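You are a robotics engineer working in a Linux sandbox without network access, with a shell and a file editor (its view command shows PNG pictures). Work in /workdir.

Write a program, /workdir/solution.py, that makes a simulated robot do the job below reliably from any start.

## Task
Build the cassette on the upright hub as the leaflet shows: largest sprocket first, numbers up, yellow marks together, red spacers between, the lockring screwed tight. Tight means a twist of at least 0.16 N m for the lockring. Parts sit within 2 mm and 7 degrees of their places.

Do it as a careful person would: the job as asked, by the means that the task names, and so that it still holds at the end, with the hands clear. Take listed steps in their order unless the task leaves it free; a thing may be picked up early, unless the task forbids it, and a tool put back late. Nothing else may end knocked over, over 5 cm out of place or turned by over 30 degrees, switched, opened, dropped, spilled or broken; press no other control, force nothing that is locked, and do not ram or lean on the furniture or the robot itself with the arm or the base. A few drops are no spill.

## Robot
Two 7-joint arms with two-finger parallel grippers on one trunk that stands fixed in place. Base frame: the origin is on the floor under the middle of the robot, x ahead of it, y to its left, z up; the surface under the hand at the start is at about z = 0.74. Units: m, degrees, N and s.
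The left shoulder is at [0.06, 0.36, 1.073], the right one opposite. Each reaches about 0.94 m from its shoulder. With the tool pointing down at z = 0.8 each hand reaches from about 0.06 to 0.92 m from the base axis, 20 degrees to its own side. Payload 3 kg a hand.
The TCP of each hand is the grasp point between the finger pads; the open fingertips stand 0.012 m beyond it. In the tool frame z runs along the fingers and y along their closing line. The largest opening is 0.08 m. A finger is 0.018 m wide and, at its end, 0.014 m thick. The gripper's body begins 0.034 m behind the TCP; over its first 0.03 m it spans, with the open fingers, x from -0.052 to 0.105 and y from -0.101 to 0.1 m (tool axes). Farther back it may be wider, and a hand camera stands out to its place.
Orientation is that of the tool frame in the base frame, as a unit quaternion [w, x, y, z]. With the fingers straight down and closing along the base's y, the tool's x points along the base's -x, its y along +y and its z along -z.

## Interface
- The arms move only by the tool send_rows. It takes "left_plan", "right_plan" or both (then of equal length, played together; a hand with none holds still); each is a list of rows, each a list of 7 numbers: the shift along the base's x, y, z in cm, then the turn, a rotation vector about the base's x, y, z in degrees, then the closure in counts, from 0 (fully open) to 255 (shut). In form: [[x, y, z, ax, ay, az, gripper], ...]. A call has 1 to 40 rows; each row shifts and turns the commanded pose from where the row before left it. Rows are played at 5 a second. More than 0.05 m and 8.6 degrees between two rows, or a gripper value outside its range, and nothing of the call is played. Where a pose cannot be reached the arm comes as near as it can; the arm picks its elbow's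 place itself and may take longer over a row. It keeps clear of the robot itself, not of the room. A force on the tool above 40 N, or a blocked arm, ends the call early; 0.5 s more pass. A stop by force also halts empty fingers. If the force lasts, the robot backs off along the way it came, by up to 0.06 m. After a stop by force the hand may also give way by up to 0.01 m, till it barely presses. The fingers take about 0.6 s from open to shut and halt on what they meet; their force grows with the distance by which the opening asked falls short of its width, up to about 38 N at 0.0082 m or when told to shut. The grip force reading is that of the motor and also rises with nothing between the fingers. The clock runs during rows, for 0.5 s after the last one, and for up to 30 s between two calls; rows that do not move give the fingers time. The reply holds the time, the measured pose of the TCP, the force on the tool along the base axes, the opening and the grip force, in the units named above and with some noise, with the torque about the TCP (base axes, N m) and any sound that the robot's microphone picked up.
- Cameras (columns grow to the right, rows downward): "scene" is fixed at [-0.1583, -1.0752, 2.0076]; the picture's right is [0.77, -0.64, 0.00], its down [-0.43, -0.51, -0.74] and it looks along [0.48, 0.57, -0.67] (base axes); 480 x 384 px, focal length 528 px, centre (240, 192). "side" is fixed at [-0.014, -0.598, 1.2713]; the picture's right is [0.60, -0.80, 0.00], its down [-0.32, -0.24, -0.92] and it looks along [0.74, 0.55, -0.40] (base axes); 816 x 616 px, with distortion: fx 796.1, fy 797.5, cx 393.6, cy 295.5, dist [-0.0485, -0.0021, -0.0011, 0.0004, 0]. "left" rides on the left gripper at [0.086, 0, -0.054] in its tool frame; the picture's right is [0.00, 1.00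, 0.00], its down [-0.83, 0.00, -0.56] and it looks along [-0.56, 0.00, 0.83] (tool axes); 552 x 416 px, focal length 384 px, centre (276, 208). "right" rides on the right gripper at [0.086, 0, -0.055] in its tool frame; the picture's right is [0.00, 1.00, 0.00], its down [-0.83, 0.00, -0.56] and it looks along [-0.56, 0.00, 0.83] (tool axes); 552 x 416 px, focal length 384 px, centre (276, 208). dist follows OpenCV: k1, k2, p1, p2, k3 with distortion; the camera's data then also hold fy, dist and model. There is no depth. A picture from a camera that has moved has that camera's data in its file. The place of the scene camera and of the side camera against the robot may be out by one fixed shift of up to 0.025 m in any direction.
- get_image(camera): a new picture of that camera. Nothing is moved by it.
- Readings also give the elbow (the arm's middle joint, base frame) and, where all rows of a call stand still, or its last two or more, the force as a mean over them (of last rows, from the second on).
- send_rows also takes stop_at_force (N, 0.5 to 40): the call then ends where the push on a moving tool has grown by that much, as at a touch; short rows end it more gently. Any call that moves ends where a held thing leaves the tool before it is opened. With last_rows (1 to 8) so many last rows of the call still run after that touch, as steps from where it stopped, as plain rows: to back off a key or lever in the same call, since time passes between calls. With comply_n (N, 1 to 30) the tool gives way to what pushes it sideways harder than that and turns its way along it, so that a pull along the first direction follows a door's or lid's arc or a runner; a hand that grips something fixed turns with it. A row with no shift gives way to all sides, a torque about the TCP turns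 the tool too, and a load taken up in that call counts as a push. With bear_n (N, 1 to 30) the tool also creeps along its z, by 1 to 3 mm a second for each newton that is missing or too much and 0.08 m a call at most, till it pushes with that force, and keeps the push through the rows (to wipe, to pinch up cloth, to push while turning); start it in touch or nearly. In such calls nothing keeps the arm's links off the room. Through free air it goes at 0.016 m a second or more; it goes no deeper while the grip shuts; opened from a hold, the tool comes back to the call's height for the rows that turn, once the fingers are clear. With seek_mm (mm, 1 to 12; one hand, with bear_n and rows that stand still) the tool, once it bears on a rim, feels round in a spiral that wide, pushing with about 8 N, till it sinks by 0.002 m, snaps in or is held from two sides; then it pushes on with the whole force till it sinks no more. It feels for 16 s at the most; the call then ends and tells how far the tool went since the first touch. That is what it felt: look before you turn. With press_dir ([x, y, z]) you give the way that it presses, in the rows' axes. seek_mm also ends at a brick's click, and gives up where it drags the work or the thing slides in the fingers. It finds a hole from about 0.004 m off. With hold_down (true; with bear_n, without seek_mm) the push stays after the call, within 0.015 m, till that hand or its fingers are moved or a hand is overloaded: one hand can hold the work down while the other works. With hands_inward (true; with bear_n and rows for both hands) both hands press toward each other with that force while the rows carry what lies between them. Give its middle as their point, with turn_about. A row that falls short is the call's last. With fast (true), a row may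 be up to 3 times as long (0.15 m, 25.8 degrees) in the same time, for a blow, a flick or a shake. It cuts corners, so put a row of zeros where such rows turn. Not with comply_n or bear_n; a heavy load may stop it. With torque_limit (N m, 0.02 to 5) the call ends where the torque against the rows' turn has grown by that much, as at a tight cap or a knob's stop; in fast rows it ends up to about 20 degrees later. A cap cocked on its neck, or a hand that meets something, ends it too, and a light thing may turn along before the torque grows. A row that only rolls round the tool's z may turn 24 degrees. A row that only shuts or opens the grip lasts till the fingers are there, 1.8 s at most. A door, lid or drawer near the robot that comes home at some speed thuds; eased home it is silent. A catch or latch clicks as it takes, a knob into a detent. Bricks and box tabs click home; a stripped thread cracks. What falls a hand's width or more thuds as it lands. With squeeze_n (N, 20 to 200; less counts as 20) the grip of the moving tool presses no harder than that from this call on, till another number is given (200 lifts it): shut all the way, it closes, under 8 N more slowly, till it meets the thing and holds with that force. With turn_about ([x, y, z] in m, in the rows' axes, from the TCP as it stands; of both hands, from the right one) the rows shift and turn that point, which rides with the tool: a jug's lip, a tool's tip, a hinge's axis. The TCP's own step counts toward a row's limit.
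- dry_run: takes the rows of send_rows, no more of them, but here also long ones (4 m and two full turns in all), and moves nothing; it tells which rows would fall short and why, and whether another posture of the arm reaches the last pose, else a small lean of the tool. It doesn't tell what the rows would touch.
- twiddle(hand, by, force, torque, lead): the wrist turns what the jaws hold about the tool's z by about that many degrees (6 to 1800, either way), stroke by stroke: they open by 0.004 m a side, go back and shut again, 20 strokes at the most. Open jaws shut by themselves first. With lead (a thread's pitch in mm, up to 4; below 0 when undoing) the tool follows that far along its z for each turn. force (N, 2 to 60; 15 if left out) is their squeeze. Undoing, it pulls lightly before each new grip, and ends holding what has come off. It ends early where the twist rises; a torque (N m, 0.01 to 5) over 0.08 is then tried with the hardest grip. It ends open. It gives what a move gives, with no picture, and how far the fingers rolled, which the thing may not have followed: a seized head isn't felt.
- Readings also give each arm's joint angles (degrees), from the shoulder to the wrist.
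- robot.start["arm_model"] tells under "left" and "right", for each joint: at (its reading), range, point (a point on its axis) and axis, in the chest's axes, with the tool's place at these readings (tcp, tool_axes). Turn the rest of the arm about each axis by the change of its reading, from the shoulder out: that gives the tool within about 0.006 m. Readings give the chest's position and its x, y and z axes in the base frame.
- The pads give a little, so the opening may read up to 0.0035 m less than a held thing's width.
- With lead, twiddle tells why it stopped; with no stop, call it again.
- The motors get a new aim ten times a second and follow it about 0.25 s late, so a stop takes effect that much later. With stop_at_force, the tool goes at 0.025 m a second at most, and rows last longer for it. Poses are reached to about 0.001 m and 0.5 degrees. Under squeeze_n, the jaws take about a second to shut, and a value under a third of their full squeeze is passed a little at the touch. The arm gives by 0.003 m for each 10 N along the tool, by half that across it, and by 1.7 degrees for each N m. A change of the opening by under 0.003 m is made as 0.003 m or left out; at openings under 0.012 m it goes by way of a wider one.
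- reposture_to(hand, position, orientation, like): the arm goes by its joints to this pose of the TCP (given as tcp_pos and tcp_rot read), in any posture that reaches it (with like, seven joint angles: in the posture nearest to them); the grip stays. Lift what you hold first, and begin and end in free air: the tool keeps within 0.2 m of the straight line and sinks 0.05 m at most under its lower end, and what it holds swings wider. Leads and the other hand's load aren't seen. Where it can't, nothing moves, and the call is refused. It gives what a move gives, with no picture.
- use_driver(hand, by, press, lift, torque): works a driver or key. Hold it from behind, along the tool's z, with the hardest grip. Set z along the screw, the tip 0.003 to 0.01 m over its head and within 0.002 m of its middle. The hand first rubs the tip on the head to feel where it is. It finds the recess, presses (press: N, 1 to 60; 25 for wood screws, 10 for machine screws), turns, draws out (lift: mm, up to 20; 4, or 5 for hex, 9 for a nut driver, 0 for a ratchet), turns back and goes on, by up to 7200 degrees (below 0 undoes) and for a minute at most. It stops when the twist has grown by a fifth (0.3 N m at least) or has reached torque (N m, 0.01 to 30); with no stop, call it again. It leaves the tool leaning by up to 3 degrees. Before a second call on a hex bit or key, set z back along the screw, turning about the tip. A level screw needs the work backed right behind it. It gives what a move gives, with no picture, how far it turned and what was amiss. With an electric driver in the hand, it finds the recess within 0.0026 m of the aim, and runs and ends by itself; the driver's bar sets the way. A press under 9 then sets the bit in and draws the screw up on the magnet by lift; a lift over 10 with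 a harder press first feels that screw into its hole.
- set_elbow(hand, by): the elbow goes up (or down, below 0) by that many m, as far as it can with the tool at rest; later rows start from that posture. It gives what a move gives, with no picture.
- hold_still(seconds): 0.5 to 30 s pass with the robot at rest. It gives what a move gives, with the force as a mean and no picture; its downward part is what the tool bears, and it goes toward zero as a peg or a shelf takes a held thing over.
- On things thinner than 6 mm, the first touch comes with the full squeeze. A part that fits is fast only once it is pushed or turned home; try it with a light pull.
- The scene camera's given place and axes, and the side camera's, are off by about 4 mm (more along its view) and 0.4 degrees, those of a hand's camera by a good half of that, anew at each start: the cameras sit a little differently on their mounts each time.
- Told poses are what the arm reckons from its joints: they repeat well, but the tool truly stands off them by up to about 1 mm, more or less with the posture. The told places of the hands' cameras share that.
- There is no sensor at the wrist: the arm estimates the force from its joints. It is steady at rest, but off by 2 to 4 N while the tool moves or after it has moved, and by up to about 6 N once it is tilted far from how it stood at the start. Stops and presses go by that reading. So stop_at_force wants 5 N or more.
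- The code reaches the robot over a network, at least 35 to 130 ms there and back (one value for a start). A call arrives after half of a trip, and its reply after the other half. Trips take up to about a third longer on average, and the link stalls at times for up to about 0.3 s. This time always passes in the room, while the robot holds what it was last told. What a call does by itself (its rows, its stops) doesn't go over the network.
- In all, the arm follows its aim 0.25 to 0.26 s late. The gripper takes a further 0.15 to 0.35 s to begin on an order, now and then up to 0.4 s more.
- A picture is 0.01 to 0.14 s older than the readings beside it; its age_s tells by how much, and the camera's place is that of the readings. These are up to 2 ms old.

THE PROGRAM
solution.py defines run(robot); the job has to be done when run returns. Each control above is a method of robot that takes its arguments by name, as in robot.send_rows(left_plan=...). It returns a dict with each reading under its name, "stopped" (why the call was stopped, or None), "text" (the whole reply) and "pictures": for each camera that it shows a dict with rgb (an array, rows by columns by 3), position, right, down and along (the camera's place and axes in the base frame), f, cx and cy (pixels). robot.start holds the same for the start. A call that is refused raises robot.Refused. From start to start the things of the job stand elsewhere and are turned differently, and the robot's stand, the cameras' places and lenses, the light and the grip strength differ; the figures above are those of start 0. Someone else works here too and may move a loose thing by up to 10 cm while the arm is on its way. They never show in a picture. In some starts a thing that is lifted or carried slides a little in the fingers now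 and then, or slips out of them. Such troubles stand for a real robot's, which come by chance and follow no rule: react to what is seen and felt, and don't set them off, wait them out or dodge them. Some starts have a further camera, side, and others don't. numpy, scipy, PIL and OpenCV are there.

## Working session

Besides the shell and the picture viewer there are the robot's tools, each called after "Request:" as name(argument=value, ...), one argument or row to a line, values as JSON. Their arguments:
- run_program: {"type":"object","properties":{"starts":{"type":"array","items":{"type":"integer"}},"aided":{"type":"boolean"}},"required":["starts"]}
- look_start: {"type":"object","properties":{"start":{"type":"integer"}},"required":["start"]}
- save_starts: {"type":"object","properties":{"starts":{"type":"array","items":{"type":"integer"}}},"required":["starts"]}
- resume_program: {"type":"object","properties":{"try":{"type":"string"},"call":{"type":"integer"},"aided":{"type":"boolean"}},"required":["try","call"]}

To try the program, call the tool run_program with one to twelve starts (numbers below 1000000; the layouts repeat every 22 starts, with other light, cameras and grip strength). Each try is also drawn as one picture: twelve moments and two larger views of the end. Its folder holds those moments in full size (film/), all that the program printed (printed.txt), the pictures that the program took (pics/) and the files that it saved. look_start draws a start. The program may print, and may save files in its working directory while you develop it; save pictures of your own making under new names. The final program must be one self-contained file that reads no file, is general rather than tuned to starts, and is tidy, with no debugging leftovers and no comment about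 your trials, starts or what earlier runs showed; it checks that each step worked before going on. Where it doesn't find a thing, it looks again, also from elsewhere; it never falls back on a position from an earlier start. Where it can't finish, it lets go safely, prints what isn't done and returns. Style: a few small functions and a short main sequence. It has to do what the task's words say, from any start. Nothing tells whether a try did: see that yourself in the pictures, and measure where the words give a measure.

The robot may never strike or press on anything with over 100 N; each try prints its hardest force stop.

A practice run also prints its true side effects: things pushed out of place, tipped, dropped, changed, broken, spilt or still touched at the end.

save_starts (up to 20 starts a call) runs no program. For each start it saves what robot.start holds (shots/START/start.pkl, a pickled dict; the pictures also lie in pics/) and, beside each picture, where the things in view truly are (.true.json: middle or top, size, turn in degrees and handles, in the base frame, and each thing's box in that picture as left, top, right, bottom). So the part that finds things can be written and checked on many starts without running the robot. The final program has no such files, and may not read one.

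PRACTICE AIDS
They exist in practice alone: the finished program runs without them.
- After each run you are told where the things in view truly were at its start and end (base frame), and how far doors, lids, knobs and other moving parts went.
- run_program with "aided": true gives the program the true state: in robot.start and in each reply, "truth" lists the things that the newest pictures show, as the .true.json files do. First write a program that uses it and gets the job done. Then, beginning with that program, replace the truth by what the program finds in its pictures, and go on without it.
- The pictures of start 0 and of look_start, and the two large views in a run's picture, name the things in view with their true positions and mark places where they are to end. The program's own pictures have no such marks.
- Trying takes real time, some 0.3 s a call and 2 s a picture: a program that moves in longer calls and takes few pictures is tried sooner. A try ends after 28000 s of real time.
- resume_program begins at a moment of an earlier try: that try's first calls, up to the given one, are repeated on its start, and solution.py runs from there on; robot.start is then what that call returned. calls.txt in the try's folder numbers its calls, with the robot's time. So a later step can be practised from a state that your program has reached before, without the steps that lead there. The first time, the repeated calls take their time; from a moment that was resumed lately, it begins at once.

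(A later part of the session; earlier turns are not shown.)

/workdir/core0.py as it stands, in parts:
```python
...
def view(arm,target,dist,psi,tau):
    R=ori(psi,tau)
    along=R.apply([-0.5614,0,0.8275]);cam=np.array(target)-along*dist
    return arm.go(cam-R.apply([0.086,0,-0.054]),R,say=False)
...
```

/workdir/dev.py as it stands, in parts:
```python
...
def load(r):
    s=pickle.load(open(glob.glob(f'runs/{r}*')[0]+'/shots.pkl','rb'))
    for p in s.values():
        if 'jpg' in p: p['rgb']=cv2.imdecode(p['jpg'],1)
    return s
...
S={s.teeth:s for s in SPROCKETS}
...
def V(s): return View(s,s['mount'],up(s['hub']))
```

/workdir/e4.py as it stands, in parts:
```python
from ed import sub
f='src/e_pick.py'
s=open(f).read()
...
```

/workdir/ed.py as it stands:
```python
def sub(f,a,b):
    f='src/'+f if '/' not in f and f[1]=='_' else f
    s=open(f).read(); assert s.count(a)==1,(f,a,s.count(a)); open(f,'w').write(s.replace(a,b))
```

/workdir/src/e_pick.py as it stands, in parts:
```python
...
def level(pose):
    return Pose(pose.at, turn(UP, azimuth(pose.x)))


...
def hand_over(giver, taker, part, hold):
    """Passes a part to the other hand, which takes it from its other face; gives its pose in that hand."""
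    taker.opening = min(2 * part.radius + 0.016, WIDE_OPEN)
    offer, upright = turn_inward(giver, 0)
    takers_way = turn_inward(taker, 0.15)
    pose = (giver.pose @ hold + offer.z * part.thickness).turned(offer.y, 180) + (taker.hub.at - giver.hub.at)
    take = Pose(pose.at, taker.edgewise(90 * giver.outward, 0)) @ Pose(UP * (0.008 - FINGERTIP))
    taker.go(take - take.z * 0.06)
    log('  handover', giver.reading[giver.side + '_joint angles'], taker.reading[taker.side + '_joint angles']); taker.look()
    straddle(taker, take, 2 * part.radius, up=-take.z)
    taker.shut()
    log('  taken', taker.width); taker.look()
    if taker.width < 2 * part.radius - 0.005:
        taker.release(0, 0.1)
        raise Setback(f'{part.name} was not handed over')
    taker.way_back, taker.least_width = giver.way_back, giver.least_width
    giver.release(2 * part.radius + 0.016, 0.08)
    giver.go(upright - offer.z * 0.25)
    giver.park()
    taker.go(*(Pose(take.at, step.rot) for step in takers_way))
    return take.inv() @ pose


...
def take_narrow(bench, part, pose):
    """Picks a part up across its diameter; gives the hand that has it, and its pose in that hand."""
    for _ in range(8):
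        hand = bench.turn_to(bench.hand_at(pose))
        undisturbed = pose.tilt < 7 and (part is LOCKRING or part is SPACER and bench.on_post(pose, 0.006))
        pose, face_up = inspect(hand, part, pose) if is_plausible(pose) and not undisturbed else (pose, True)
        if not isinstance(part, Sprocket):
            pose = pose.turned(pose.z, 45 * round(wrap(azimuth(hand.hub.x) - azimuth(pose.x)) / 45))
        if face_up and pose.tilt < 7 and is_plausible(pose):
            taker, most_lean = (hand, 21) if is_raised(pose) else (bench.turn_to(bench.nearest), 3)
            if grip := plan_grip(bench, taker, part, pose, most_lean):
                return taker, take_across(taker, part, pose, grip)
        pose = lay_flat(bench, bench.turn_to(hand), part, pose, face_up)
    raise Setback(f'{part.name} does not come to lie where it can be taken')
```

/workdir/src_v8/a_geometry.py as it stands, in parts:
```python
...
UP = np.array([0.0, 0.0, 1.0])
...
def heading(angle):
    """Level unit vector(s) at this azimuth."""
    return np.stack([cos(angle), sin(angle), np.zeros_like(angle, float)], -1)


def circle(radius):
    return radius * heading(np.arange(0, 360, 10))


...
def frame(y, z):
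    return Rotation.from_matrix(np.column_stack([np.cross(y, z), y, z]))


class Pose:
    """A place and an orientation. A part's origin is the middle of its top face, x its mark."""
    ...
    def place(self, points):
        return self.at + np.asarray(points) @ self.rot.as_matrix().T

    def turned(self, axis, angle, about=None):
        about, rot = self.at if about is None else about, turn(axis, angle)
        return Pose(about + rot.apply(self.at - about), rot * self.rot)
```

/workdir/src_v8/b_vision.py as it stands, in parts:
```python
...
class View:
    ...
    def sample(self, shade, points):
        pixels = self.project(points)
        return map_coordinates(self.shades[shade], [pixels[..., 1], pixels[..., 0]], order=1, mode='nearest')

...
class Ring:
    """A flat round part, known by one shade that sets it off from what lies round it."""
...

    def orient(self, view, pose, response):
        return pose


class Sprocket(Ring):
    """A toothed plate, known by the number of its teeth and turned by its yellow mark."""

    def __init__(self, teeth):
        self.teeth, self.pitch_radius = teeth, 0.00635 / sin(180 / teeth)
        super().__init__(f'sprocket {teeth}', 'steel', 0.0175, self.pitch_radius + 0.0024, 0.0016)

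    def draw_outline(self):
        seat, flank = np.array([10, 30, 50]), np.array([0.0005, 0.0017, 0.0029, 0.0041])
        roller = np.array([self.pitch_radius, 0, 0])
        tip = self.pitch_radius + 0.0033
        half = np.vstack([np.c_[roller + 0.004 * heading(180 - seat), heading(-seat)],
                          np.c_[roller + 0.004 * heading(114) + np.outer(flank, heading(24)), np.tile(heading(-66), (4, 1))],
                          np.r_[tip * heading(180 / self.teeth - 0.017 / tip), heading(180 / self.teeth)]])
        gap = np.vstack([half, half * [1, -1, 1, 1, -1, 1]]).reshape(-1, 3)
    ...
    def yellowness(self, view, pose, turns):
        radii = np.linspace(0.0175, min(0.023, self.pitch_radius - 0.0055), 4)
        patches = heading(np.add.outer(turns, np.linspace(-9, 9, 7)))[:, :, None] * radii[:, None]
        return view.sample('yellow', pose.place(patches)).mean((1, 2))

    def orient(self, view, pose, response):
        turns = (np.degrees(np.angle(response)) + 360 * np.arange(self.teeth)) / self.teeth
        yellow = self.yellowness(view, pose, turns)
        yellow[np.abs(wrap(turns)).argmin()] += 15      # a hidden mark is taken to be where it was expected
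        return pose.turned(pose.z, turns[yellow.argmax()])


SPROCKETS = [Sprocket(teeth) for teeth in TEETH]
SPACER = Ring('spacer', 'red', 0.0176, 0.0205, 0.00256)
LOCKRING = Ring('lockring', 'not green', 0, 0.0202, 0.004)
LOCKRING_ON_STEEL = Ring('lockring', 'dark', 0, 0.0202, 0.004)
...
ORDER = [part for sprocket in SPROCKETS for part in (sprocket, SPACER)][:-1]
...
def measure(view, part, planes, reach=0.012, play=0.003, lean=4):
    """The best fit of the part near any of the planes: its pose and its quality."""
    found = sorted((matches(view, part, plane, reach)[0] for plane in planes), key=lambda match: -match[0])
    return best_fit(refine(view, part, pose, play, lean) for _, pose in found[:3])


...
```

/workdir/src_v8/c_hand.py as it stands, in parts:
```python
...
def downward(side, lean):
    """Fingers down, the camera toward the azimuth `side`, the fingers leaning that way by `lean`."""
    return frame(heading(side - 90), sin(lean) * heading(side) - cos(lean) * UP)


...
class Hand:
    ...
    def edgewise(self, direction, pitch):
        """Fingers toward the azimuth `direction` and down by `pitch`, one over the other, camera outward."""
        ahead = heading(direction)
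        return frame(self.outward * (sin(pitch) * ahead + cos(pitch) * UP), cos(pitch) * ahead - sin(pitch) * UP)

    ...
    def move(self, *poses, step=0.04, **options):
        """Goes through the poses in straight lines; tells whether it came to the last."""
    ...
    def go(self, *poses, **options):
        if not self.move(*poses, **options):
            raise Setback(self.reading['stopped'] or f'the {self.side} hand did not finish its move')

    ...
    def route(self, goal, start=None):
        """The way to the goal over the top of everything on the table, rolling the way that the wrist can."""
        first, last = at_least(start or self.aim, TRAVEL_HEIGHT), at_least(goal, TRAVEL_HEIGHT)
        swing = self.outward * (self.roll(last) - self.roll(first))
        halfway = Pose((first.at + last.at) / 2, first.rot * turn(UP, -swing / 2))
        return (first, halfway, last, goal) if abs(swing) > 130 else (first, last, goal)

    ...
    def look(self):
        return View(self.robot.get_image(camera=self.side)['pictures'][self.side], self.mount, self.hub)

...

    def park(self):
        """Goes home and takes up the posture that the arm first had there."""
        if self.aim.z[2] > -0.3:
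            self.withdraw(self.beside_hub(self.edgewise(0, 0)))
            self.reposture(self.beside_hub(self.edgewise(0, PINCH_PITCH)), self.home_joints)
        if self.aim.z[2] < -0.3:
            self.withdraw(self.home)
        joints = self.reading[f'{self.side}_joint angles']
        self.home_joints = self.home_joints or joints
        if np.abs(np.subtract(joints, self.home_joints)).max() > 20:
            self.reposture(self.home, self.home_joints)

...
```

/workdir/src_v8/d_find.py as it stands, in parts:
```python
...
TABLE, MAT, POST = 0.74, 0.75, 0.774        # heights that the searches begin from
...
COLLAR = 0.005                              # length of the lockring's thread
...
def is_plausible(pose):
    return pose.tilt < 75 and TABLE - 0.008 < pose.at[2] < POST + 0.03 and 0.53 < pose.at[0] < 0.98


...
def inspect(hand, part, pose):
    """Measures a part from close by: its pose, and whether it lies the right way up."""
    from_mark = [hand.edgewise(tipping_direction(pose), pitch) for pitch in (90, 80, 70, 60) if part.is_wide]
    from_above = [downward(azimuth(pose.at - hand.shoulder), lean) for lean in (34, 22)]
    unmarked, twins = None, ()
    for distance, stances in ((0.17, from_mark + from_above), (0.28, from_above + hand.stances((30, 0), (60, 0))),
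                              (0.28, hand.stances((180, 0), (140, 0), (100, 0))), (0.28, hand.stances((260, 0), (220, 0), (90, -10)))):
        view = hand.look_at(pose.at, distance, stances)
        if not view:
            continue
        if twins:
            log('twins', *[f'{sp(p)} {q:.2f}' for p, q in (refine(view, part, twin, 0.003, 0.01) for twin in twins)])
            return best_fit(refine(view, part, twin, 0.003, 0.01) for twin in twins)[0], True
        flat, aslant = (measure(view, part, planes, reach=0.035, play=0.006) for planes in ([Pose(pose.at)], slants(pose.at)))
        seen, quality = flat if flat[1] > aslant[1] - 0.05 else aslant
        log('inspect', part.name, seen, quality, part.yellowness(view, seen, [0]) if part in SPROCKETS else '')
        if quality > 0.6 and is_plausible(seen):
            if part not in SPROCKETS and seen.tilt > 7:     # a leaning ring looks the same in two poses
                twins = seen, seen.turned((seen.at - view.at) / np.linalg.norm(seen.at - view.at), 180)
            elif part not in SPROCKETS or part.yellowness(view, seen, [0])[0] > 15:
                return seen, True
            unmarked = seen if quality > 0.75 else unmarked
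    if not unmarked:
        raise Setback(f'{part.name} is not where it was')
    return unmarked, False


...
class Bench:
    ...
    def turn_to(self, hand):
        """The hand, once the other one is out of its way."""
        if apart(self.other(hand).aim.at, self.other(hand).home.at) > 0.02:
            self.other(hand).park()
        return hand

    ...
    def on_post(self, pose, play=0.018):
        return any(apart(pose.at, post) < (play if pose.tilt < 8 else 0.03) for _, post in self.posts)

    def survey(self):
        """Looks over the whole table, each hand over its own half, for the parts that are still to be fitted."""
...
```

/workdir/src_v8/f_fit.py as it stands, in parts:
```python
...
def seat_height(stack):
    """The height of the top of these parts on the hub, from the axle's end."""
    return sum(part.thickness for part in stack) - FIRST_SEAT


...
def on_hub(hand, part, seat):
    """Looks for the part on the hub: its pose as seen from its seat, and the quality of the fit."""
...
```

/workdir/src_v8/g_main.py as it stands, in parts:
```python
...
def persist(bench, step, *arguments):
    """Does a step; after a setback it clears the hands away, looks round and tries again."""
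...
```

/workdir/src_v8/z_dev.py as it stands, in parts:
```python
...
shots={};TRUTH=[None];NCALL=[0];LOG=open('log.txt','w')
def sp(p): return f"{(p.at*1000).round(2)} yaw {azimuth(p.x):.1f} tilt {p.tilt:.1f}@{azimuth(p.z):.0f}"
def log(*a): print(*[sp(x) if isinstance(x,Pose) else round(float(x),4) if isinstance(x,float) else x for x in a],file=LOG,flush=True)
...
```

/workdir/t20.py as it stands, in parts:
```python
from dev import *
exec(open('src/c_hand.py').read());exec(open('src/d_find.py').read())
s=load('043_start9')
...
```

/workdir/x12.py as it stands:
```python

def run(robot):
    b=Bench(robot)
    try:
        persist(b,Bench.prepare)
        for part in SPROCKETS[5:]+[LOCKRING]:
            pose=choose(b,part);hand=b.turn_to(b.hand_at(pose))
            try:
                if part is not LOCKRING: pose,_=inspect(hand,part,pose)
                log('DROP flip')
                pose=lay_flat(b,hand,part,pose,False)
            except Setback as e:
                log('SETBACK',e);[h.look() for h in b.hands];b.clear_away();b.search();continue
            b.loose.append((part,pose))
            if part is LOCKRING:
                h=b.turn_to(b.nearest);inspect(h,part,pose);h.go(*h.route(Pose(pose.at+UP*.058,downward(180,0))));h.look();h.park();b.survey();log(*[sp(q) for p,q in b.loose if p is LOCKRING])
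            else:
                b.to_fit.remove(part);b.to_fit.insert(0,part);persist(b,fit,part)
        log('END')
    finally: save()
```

View /workdir/v/a.png

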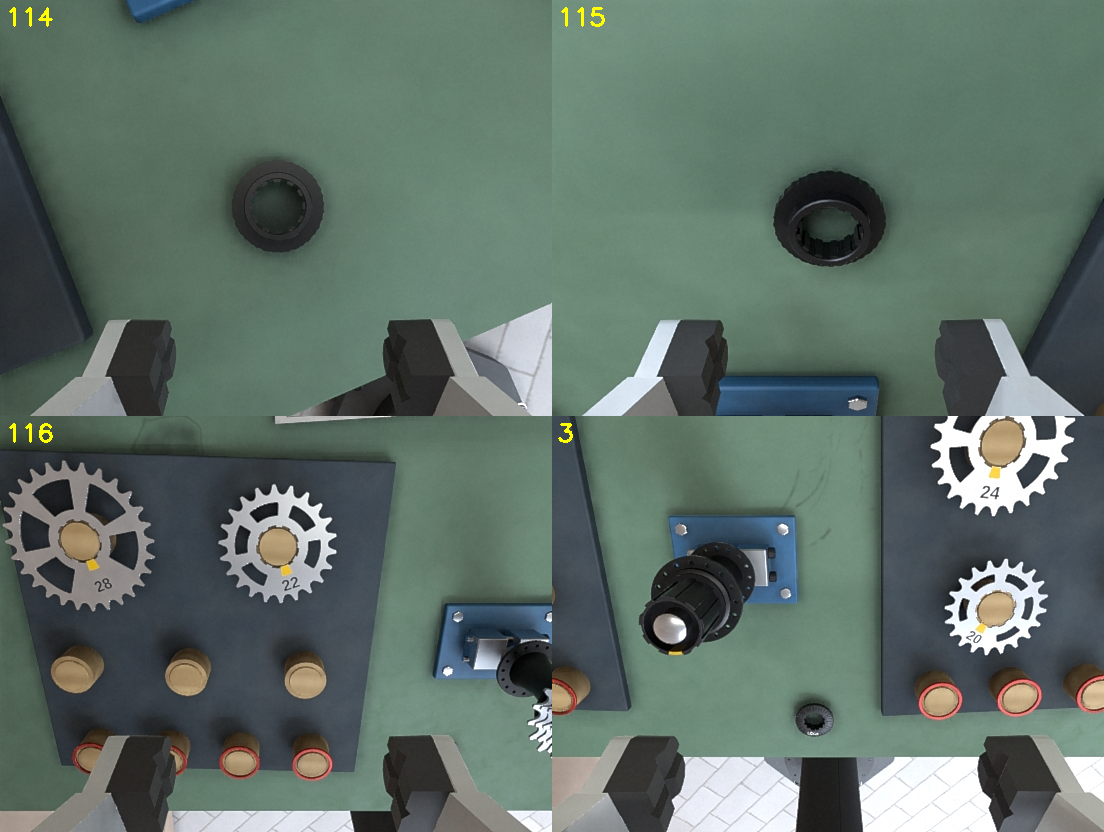

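```bash
cd /workdir && cat dev.py && cat > t_lock.py <<'E'
from dev import *
import re,glob
def score(v,p):
    pts=p.place(np.vstack([r*heading(np.arange(0,360,2.)) for r in np.linspace(.014,.0185,6)]))
    l=v.sample('light',pts);ring=v.sample('light',p.place(circle(.028)))
    return np.percentile(l,98),np.median(l),np.median(ring)
rows=[]
for d in sorted(glob.glob('runs/04[2-9]*')+glob.glob('runs/05*')):
    try: L=open(d+'/log.txt').read();S=pickle.load(open(d+'/shots.pkl','rb'))
    except Exception: continue
    for m in list(re.finditer(r'\[(\d+)\](take|inspect) lockring \[ *([-\d.]+) +([-\d.]+) +([-\d.]+) *\] yaw \S+ tilt \S+ ([\d.]+)',L))[:2]:
        if float(m[6])<.6: continue
        v=V(S[int(m[1])]);at=np.array([float(m[k]) for k in(3,4,5)])/1e3
        p,q=measure(v,LOCKRING,[Pose(at)],reach=.035,play=.006)
        a,b,c=score(v,p)
        print(d[5:],m[1],m[2],'z %.1f tilt %.1f q %.2f | %.0f %.0f %.0f  %.2f'%(p.at[2]*1e3,p.tilt,q,a,b,c,(a-b)/c))
E
python t_lock.py
```

```text
import pickle,time,glob,json
for f in sorted(glob.glob('src/[ab]_*.py')): exec(open(f).read())
from lib0 import sheet
np.set_printoptions(suppress=True,linewidth=170)
MOUNT0={'left':np.r_[np.array([-1.2,-0.59,1.11])/1000,np.radians([-0.03,0.05,-0.2])],'right':np.r_[np.array([0.77,1.94,2.44])/1000,np.radians([0.06,0.07,0.04])]}
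def load(r):
    s=pickle.load(open(glob.glob(f'runs/{r}*')[0]+'/shots.pkl','rb'))
    for p in s.values():
        if 'jpg' in p: p['rgb']=cv2.imdecode(p['jpg'],1)
    return s
def sp(p): return f"{(p.at*1000).round(2)} yaw {azimuth(p.x):.1f} tilt {p.tilt:.1f}@{azimuth(p.z):.0f}"
S={s.teeth:s for s in SPROCKETS}
def overlay(pic,v,items,k=2):
    im=cv2.resize(pic['rgb'],None,fx=k,fy=k,interpolation=cv2.INTER_CUBIC)
    for part,pose in items:
        pts,nr,off=find_edges(v,part,pose,1.5)
        for (x,y),o in zip((v.project(pts)+.5)*k,off): cv2.circle(im,(int(x),int(y)),1,(0,255,0) if abs(o)<.6 else (255,0,255),-1)
        x,y=(v.project(pose.place([.02,0,0]))+.5)*k;cv2.circle(im,(int(x),int(y)),4,(0,0,255),1)
    return im
def up(p): return p and Pose(p[0],Rotation.from_quat(p[1]))
def V(s): return View(s,s['mount'],up(s['hub']))Traceback (most recent call last):
  File "/workdir/t_lock.py", line 13, in <module>
    v=V(S[int(m[1])]);at=np.array([float(m[k]) for k in(3,4,5)])/1e3
  File "/workdir/dev.py", line 21, in V
    def V(s): return View(s,s['mount'],up(s['hub']))
                     ~~~~^^^^^^^^^^^^^^^^^^^^^^^^^^^
  File "<string>", line 11, in __init__
cv2.error: OpenCV(4.12.0) :-1: error: (-5:Bad argument) in function 'GaussianBlur'
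> Overload resolution failed:
>  - src is not a numpy array, neither a scalar
>  - Expected Ptr<cv::UMat> for argument 'src'
```

```bash
cd /workdir && sed -i 's/v=V(S\[int(m\[1\])\]);/s=S[int(m[1])];s["rgb"]=cv2.imdecode(s["jpg"],1);v=V(s);/' t_lock.py && python t_lock.py
```

```text
042_start22 137 take z 747.0 tilt 4.0 q 0.73 | 188 36 105  1.46
042_start23 128 take z 748.2 tilt 3.6 q 0.68 | 122 54 81  0.83
042_start24 149 take z 748.0 tilt 2.6 q 0.60 | 69 27 49  0.87
042_start25 143 take z 746.9 tilt 4.3 q 0.62 | 137 31 96  1.11
042_start26 150 take z 748.6 tilt 3.2 q 0.77 | 107 47 69  0.87
042_start27 131 take z 748.2 tilt 4.2 q 0.72 | 169 35 93  1.43
042_start28 152 take z 746.5 tilt 4.0 q 0.65 | 172 54 123  0.96
042_start29 149 take z 747.5 tilt 3.3 q 0.70 | 153 31 80  1.53
043_start10 436 take z 747.7 tilt 4.5 q 0.78 | 162 34 90  1.43
043_start9 471 take z 747.6 tilt 3.6 q 0.83 | 168 38 91  1.43
043_start9 480 inspect z 752.8 tilt 4.2 q 1.00 | 122 98 112  0.22
045_start0 41 take z 748.0 tilt 4.0 q 0.63 | 141 26 78  1.47
046_start12 260 take z 746.8 tilt 4.1 q 0.77 | 196 53 131  1.09
046_start9 328 take z 747.9 tilt 4.2 q 0.72 | 166 38 91  1.42
046_start9 337 inspect z 764.1 tilt 0.5 q 1.00 | 135 99 108  0.33
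047_start10 346 take z 747.7 tilt 4.0 q 0.77 | 172 35 95  1.44
047_start10 357 take z 747.4 tilt 4.0 q 0.70 | 172 36 96  1.41
047_start12 249 take z 746.4 tilt 3.5 q 0.85 | 193 50 126  1.13
048_start32 143 take z 747.5 tilt 4.1 q 0.70 | 137 29 82  1.33
048_start33 130 take z 746.7 tilt 3.9 q 0.68 | 143 33 93  1.17
048_start34 152 take z 748.7 tilt 4.3 q 0.75 | 176 42 104  1.29
048_start35 138 take z 745.8 tilt 2.9 q 0.77 | 149 30 82  1.45
049_start12 229 take z 746.2 tilt 3.3 q 0.82 | 198 53 134  1.08
049_start12 238 take z 746.8 tilt 4.0 q 0.73 | 151 37 98  1.16
049_start13 275 take z 747.0 tilt 3.7 q 0.72 | 136 29 76  1.40
049_start13 284 take z 746.9 tilt 3.4 q 0.73 | 150 32 83  1.42
049_start14 363 take z 746.3 tilt 4.0 q 0.73 | 169 39 104  1.24
049_start14 372 take z 745.8 tilt 3.7 q 0.88 | 182 48 113  1.19
050_start14 316 take z 746.7 tilt 3.9 q 0.70 | 122 34 94  0.94
050_start15 314 take z 748.1 tilt 4.7 q 0.85 | 185 41 104  1.39
051_start14 251 take z 746.2 tilt 3.6 q 0.82 | 128 37 96  0.94
051_start15 324 take z 747.7 tilt 4.5 q 0.85 | 189 42 106  1.40
051_start15 335 inspect z 753.4 tilt 1.2 q 1.00 | 155 125 142  0.21
051_start16 214 take z 747.1 tilt 3.9 q 0.65 | 109 24 74  1.14
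052_start15 226 take z 747.5 tilt 4.1 q 0.73 | 183 40 103  1.39
052_start16 309 take z 747.7 tilt 4.0 q 0.63 | 120 38 72  1.13
052_start17 297 take z 745.8 tilt 3.7 q 0.72 | 98 29 94  0.72
052_start18 370 take z 746.0 tilt 2.5 q 0.68 | 134 30 90  1.15
054_start1 114 inspect z 742.6 tilt 2.6 q 0.93 | 62 47 98  0.15
```

```bash
cd /workdir && cat > e5.py <<'E'
from ed import sub
f='src/b_vision.py'
sub(f,'''    def orient(self, view, pose, response):
        return pose


''','''    def orient(self, view, pose, response):
        return pose

    def shows_face(self, view, pose):
        return True


class Lockring(Ring):
    """A black ring with white lettering on its face."""

    def shows_face(self, view, pose):
        face = view.sample('light', pose.place(heading(np.arange(0, 360, 2)) * np.linspace(0.014, 0.0185, 6)[:, None, None]))
        table = view.sample('light', pose.place(circle(0.028)))
        log('  lettering', (np.percentile(face, 98) - np.median(face)) / np.median(table))
        return np.percentile(face, 98) - np.median(face) > 0.45 * np.median(table)


''')
sub(f,'''        return pose.turned(pose.z, turns[yellow.argmax()])
''','''        return pose.turned(pose.z, turns[yellow.argmax()])

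    def shows_face(self, view, pose):
        return self.yellowness(view, pose, [0])[0] > 15
''')
sub(f,"LOCKRING = Ring('lockring', 'not green'","LOCKRING = Lockring('lockring', 'not green'")
sub('src/d_find.py',"elif part not in SPROCKETS or part.yellowness(view, seen, [0])[0] > 15:","elif part.shows_face(view, seen):")
f='src/c_hand.py'
sub(f,"        if self.aim.z[2] > -0.3:\n","        if self.is_level():\n")
sub(f,"        if self.aim.z[2] < -0.3:\n","        if not self.is_level():\n")
sub(f,'''    def park(self):
''','''    def is_level(self):
        """Whether the tool points straight ahead, which it does only with the wrist turned over."""
        return self.aim.z[0] > 0.7 and self.aim.z[2] > -0.3

    def park(self):
''')
f='src/e_pick.py'
sub(f,"taker.edgewise(90 * giver.outward, 0))","frame(UP * giver.outward, -offer.z))")
sub(f,'''    giver.go(upright - offer.z * 0.25)
    giver.park()
''','''    giver.move(upright - offer.z * 0.25)
    giver.park()
''')
sub(f,'''        undisturbed = pose.tilt < 7 and (part is LOCKRING or part is SPACER and bench.on_post(pose, 0.006))
''','''        undisturbed = part is SPACER and pose.tilt < 7 and bench.on_post(pose, 0.006)
''')
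sub(f,'''        if face_up and pose.tilt < 7 and is_plausible(pose):
''','''        if face_up and pose.tilt < 7 and is_plausible(pose):
            if part is LOCKRING:
                pose = level(pose) + UP * (TABLE + COLLAR + part.thickness - pose.at[2])
''')
E
python e5.py && python - <<'E'
s=open('x12.py').read()
s=s.replace("for part in SPROCKETS[5:]+[LOCKRING]:","for part in SPROCKETS[5:7]+[LOCKRING]:").replace("if part is not LOCKRING: pose,_","pose,_")
s=s.replace("h=b.turn_to(b.nearest);inspect(h,part,pose);h.go(*h.route(Pose(pose.at+UP*.058,downward(180,0))));h.look();h.park();b.survey();log(*[sp(q) for p,q in b.loose if p is LOCKRING])","persist(b,set_lockring);on_hub(b.turn_to(b.nearest),LOCKRING_ON_STEEL,seat_height(ORDER+[LOCKRING]))")
s=s.replace("        log('END')\n","        log('END')\n    except Setback as e: log('GAVE UP',e)\n")
open('x12.py','w').write(s)
E
python mk.py x12.py
```

```text
(no output)
```

Request:
run_program(
  starts=[2,3,5],
)

```text
start 2: the program ran to its end; ended at 1041 s after 465 calls; force stops 2, the hardest at 40 N; side effects: none; picture: runs/055_start2/film.png
truly, at the start (base frame, m): cassette sprocket middle [0.861, 0.32, 0.775], turned -65.0 degrees; cassette sprocket middle [0.87, 0.16, 0.775], turned -65.0 degrees; cassette sprocket middle [0.734, 0.341, 0.775], turned -86.0 degrees; cassette sprocket middle [0.74, 0.235, 0.775], turned -102.0 degrees; cassette sprocket middle [0.747, 0.123, 0.775], turned -118.0 degrees; spacer ring middle [0.637, 0.329, 0.775], turned -87.0 degrees; spacer ring middle [0.641, 0.255, 0.775], turned -87.0 degrees; spacer ring middle [0.645, 0.18, 0.775], turned -87.0 degrees; spacer ring middle [0.65, 0.105, 0.775], turned -87.0 degrees; cassette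 sprocket middle [0.848, -0.207, 0.775], turned -107.0 degrees; cassette sprocket middle [0.823, -0.365, 0.775], turned -105.0 degrees; cassette sprocket middle [0.717, -0.197, 0.775], turned -131.0 degrees; cassette sprocket middle [0.701, -0.336, 0.775], turned -130.0 degrees; spacer ring middle [0.633, -0.14, 0.775], turned -99.0 degrees; spacer ring middle [0.621, -0.215, 0.775], turned -99.0 degrees; spacer ring middle [0.61, -0.289, 0.775], turned -99.0 degrees
truly, at the end (base frame, m): cassette sprocket middle [0.861, 0.32, 0.775], turned -65.0 degrees; cassette sprocket middle [0.87, 0.16, 0.775], turned -65.0 degrees; cassette sprocket middle [0.734, 0.341, 0.775], turned -86.0 degrees; cassette sprocket middle [0.768, -0.015, 0.865], turned -90.0 degrees; cassette sprocket middle [0.747, 0.123, 0.775], turned -118.0 degrees; spacer ring middle [0.637, 0.329, 0.775], turned -87.0 degrees; spacer ring middle [0.641, 0.255, 0.775], turned -87.0 degrees; spacer ring middle [0.645, 0.18, 0.775], turned -87.0 degrees; spacer ring middle [0.65, 0.105, 0.775], turned -87.0 degrees; cassette sprocket middle [0.848, -0.207, 0.775], turned -107.0 degrees; cassette sprocket middle [0.823, -0.365, 0.775], turned -105.0 degrees; cassette sprocket middle [0.717, -0.197, 0.775], turned -131.0 degrees; cassette sprocket middle [0.768, -0.015, 0.867], turned -89.0 degrees; spacer ring middle [0.633, -0.14, 0.775], turned -99.0 degrees; spacer ring middle [0.621, -0.215, 0.775], turned -99.0 degrees; spacer ring middle [0.61, -0.289, 0.775], turned -99.0 degrees
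Trying again: sprocket 16 is not between the fingers

start 3: the program ran to its end; ended at 938 s after 471 calls; force stops 1, the hardest at 40 N; side effects: none; picture: runs/055_start3/film.png
truly, at the start (base frame, m): cassette sprocket middle [0.837, 0.441, 0.775], turned -69.0 degrees; cassette sprocket middle [0.835, 0.281, 0.775], turned -69.0 degrees; cassette sprocket middle [0.712, 0.47, 0.775], turned -90.0 degrees; cassette sprocket middle [0.711, 0.364, 0.775], turned -106.0 degrees; cassette sprocket middle [0.709, 0.252, 0.775], turned -122.0 degrees; spacer ring middle [0.614, 0.466, 0.775], turned -91.0 degrees; spacer ring middle [0.613, 0.391, 0.775], turned -91.0 degrees; spacer ring middle [0.612, 0.316, 0.775], turned -91.0 degrees; spacer ring middle [0.611, 0.241, 0.775], turned -91.0 degrees; cassette sprocket middle [0.848, -0.102, 0.775], turned -100.0 degrees; cassette sprocket middle [0.842, -0.262, 0.775], turned -99.0 degrees; cassette sprocket middle [0.716, -0.107, 0.775], turned -124.0 degrees; cassette sprocket middle [0.717, -0.248, 0.775], turned -124.0 degrees; spacer ring middle [0.626, -0.062, 0.775], turned -92.0 degrees; spacer ring middle [0.623, -0.136, 0.775], turned -92.0 degrees; spacer ring middle [0.62, -0.211, 0.775], turned -92.0 degrees
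truly, at the end (base frame, m): cassette sprocket middle [0.837, 0.441, 0.775], turned -69.0 degrees; cassette sprocket middle [0.835, 0.281, 0.775], turned -69.0 degrees; cassette sprocket middle [0.712, 0.47, 0.775], turned -90.0 degrees; cassette sprocket middle [0.71, 0.365, 0.775], turned -107.0 degrees; cassette sprocket middle [0.709, 0.252, 0.775], turned -122.0 degrees; spacer ring middle [0.614, 0.466, 0.775], turned -91.0 degrees; spacer ring middle [0.613, 0.391, 0.775], turned -91.0 degrees; spacer ring middle [0.612, 0.316, 0.775], turned -91.0 degrees; spacer ring middle [0.611, 0.241, 0.775], turned -91.0 degrees; cassette sprocket middle [0.848, -0.102, 0.775], turned -100.0 degrees; cassette sprocket middle [0.842, -0.262, 0.775], turned -99.0 degrees; cassette sprocket middle [0.716, -0.107, 0.775], turned -124.0 degrees; cassette sprocket middle [0.718, -0.248, 0.775], turned -124.0 degrees; spacer ring middle [0.626, -0.062, 0.775], turned -92.0 degrees; spacer ring middle [0.623, -0.136, 0.775], turned -92.0 degrees; spacer ring middle [0.62, -0.211, 0.775], turned -92.0 degrees
A part has slipped from the left hand
A part has slipped from the right hand
Trying again: stopped in row 2 (left hand): the force on the tool passed its limit at 40 N (the readings are from after the stop); the commanded pose is now the measured one
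Trying again: something is in the way of the fingers
Trying again: something is in the way of the fingers
Trying again: something is in the way of the fingers

start 5: the program ran to its end; ended at 1274 s after 552 calls; force stops 0; side effects: none; picture: runs/055_start5/film.png
truly, at the start (base frame, m): cassette sprocket middle [0.851, 0.396, 0.775], turned -75.0 degrees; cassette sprocket middle [0.832, 0.238, 0.775], turned -75.0 degrees; cassette sprocket middle [0.73, 0.439, 0.775], turned -96.0 degrees; cassette sprocket middle [0.717, 0.334, 0.775], turned -112.0 degrees; cassette sprocket middle [0.704, 0.223, 0.775], turned -128.0 degrees; spacer ring middle [0.632, 0.445, 0.775], turned -97.0 degrees; spacer ring middle [0.623, 0.371, 0.775], turned -97.0 degrees; spacer ring middle [0.614, 0.296, 0.775], turned -97.0 degrees; spacer ring middle [0.605, 0.222, 0.775], turned -97.0 degrees; cassette sprocket middle [0.844, -0.182, 0.775], turned -93.0 degrees; cassette sprocket middle [0.858, -0.341, 0.775], turned -92.0 degrees; cassette sprocket middle [0.715, -0.203, 0.775], turned -117.0 degrees; cassette sprocket middle [0.733, -0.342, 0.775], turned -117.0 degrees; spacer ring middle [0.619, -0.168, 0.775], turned -85.0 degrees; spacer ring middle [0.626, -0.243, 0.775], turned -85.0 degrees; spacer ring middle [0.632, -0.318, 0.775], turned -85.0 degrees
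truly, at the end (base frame, m): cassette sprocket middle [0.851, 0.396, 0.775], turned -75.0 degrees; cassette sprocket middle [0.832, 0.238, 0.775], turned -75.0 degrees; cassette sprocket middle [0.73, 0.439, 0.775], turned -96.0 degrees; cassette sprocket middle [0.768, 0.035, 0.865], turned -90.0 degrees; cassette sprocket middle [0.704, 0.223, 0.775], turned -128.0 degrees; spacer ring middle [0.632, 0.445, 0.775], turned -97.0 degrees; spacer ring middle [0.623, 0.371, 0.775], turned -97.0 degrees; spacer ring middle [0.614, 0.296, 0.775], turned -97.0 degrees; spacer ring middle [0.605, 0.222, 0.775], turned -97.0 degrees; cassette sprocket middle [0.844, -0.182, 0.775], turned -93.0 degrees; cassette sprocket middle [0.858, -0.341, 0.775], turned -92.0 degrees; cassette sprocket middle [0.715, -0.203, 0.775], turned -117.0 degrees; cassette sprocket middle [0.768, 0.035, 0.867], turned -90.0 degrees; spacer ring middle [0.619, -0.168, 0.775], turned -85.0 degrees; spacer ring middle [0.626, -0.243, 0.775], turned -85.0 degrees; spacer ring middle [0.632, -0.318, 0.775], turned -85.0 degrees
Trying again: sprocket 16 does not lie on its seat
Trying again: sprocket 16 was not found
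Trying again: sprocket 16 was not found
Trying again: sprocket 16 was not found
```

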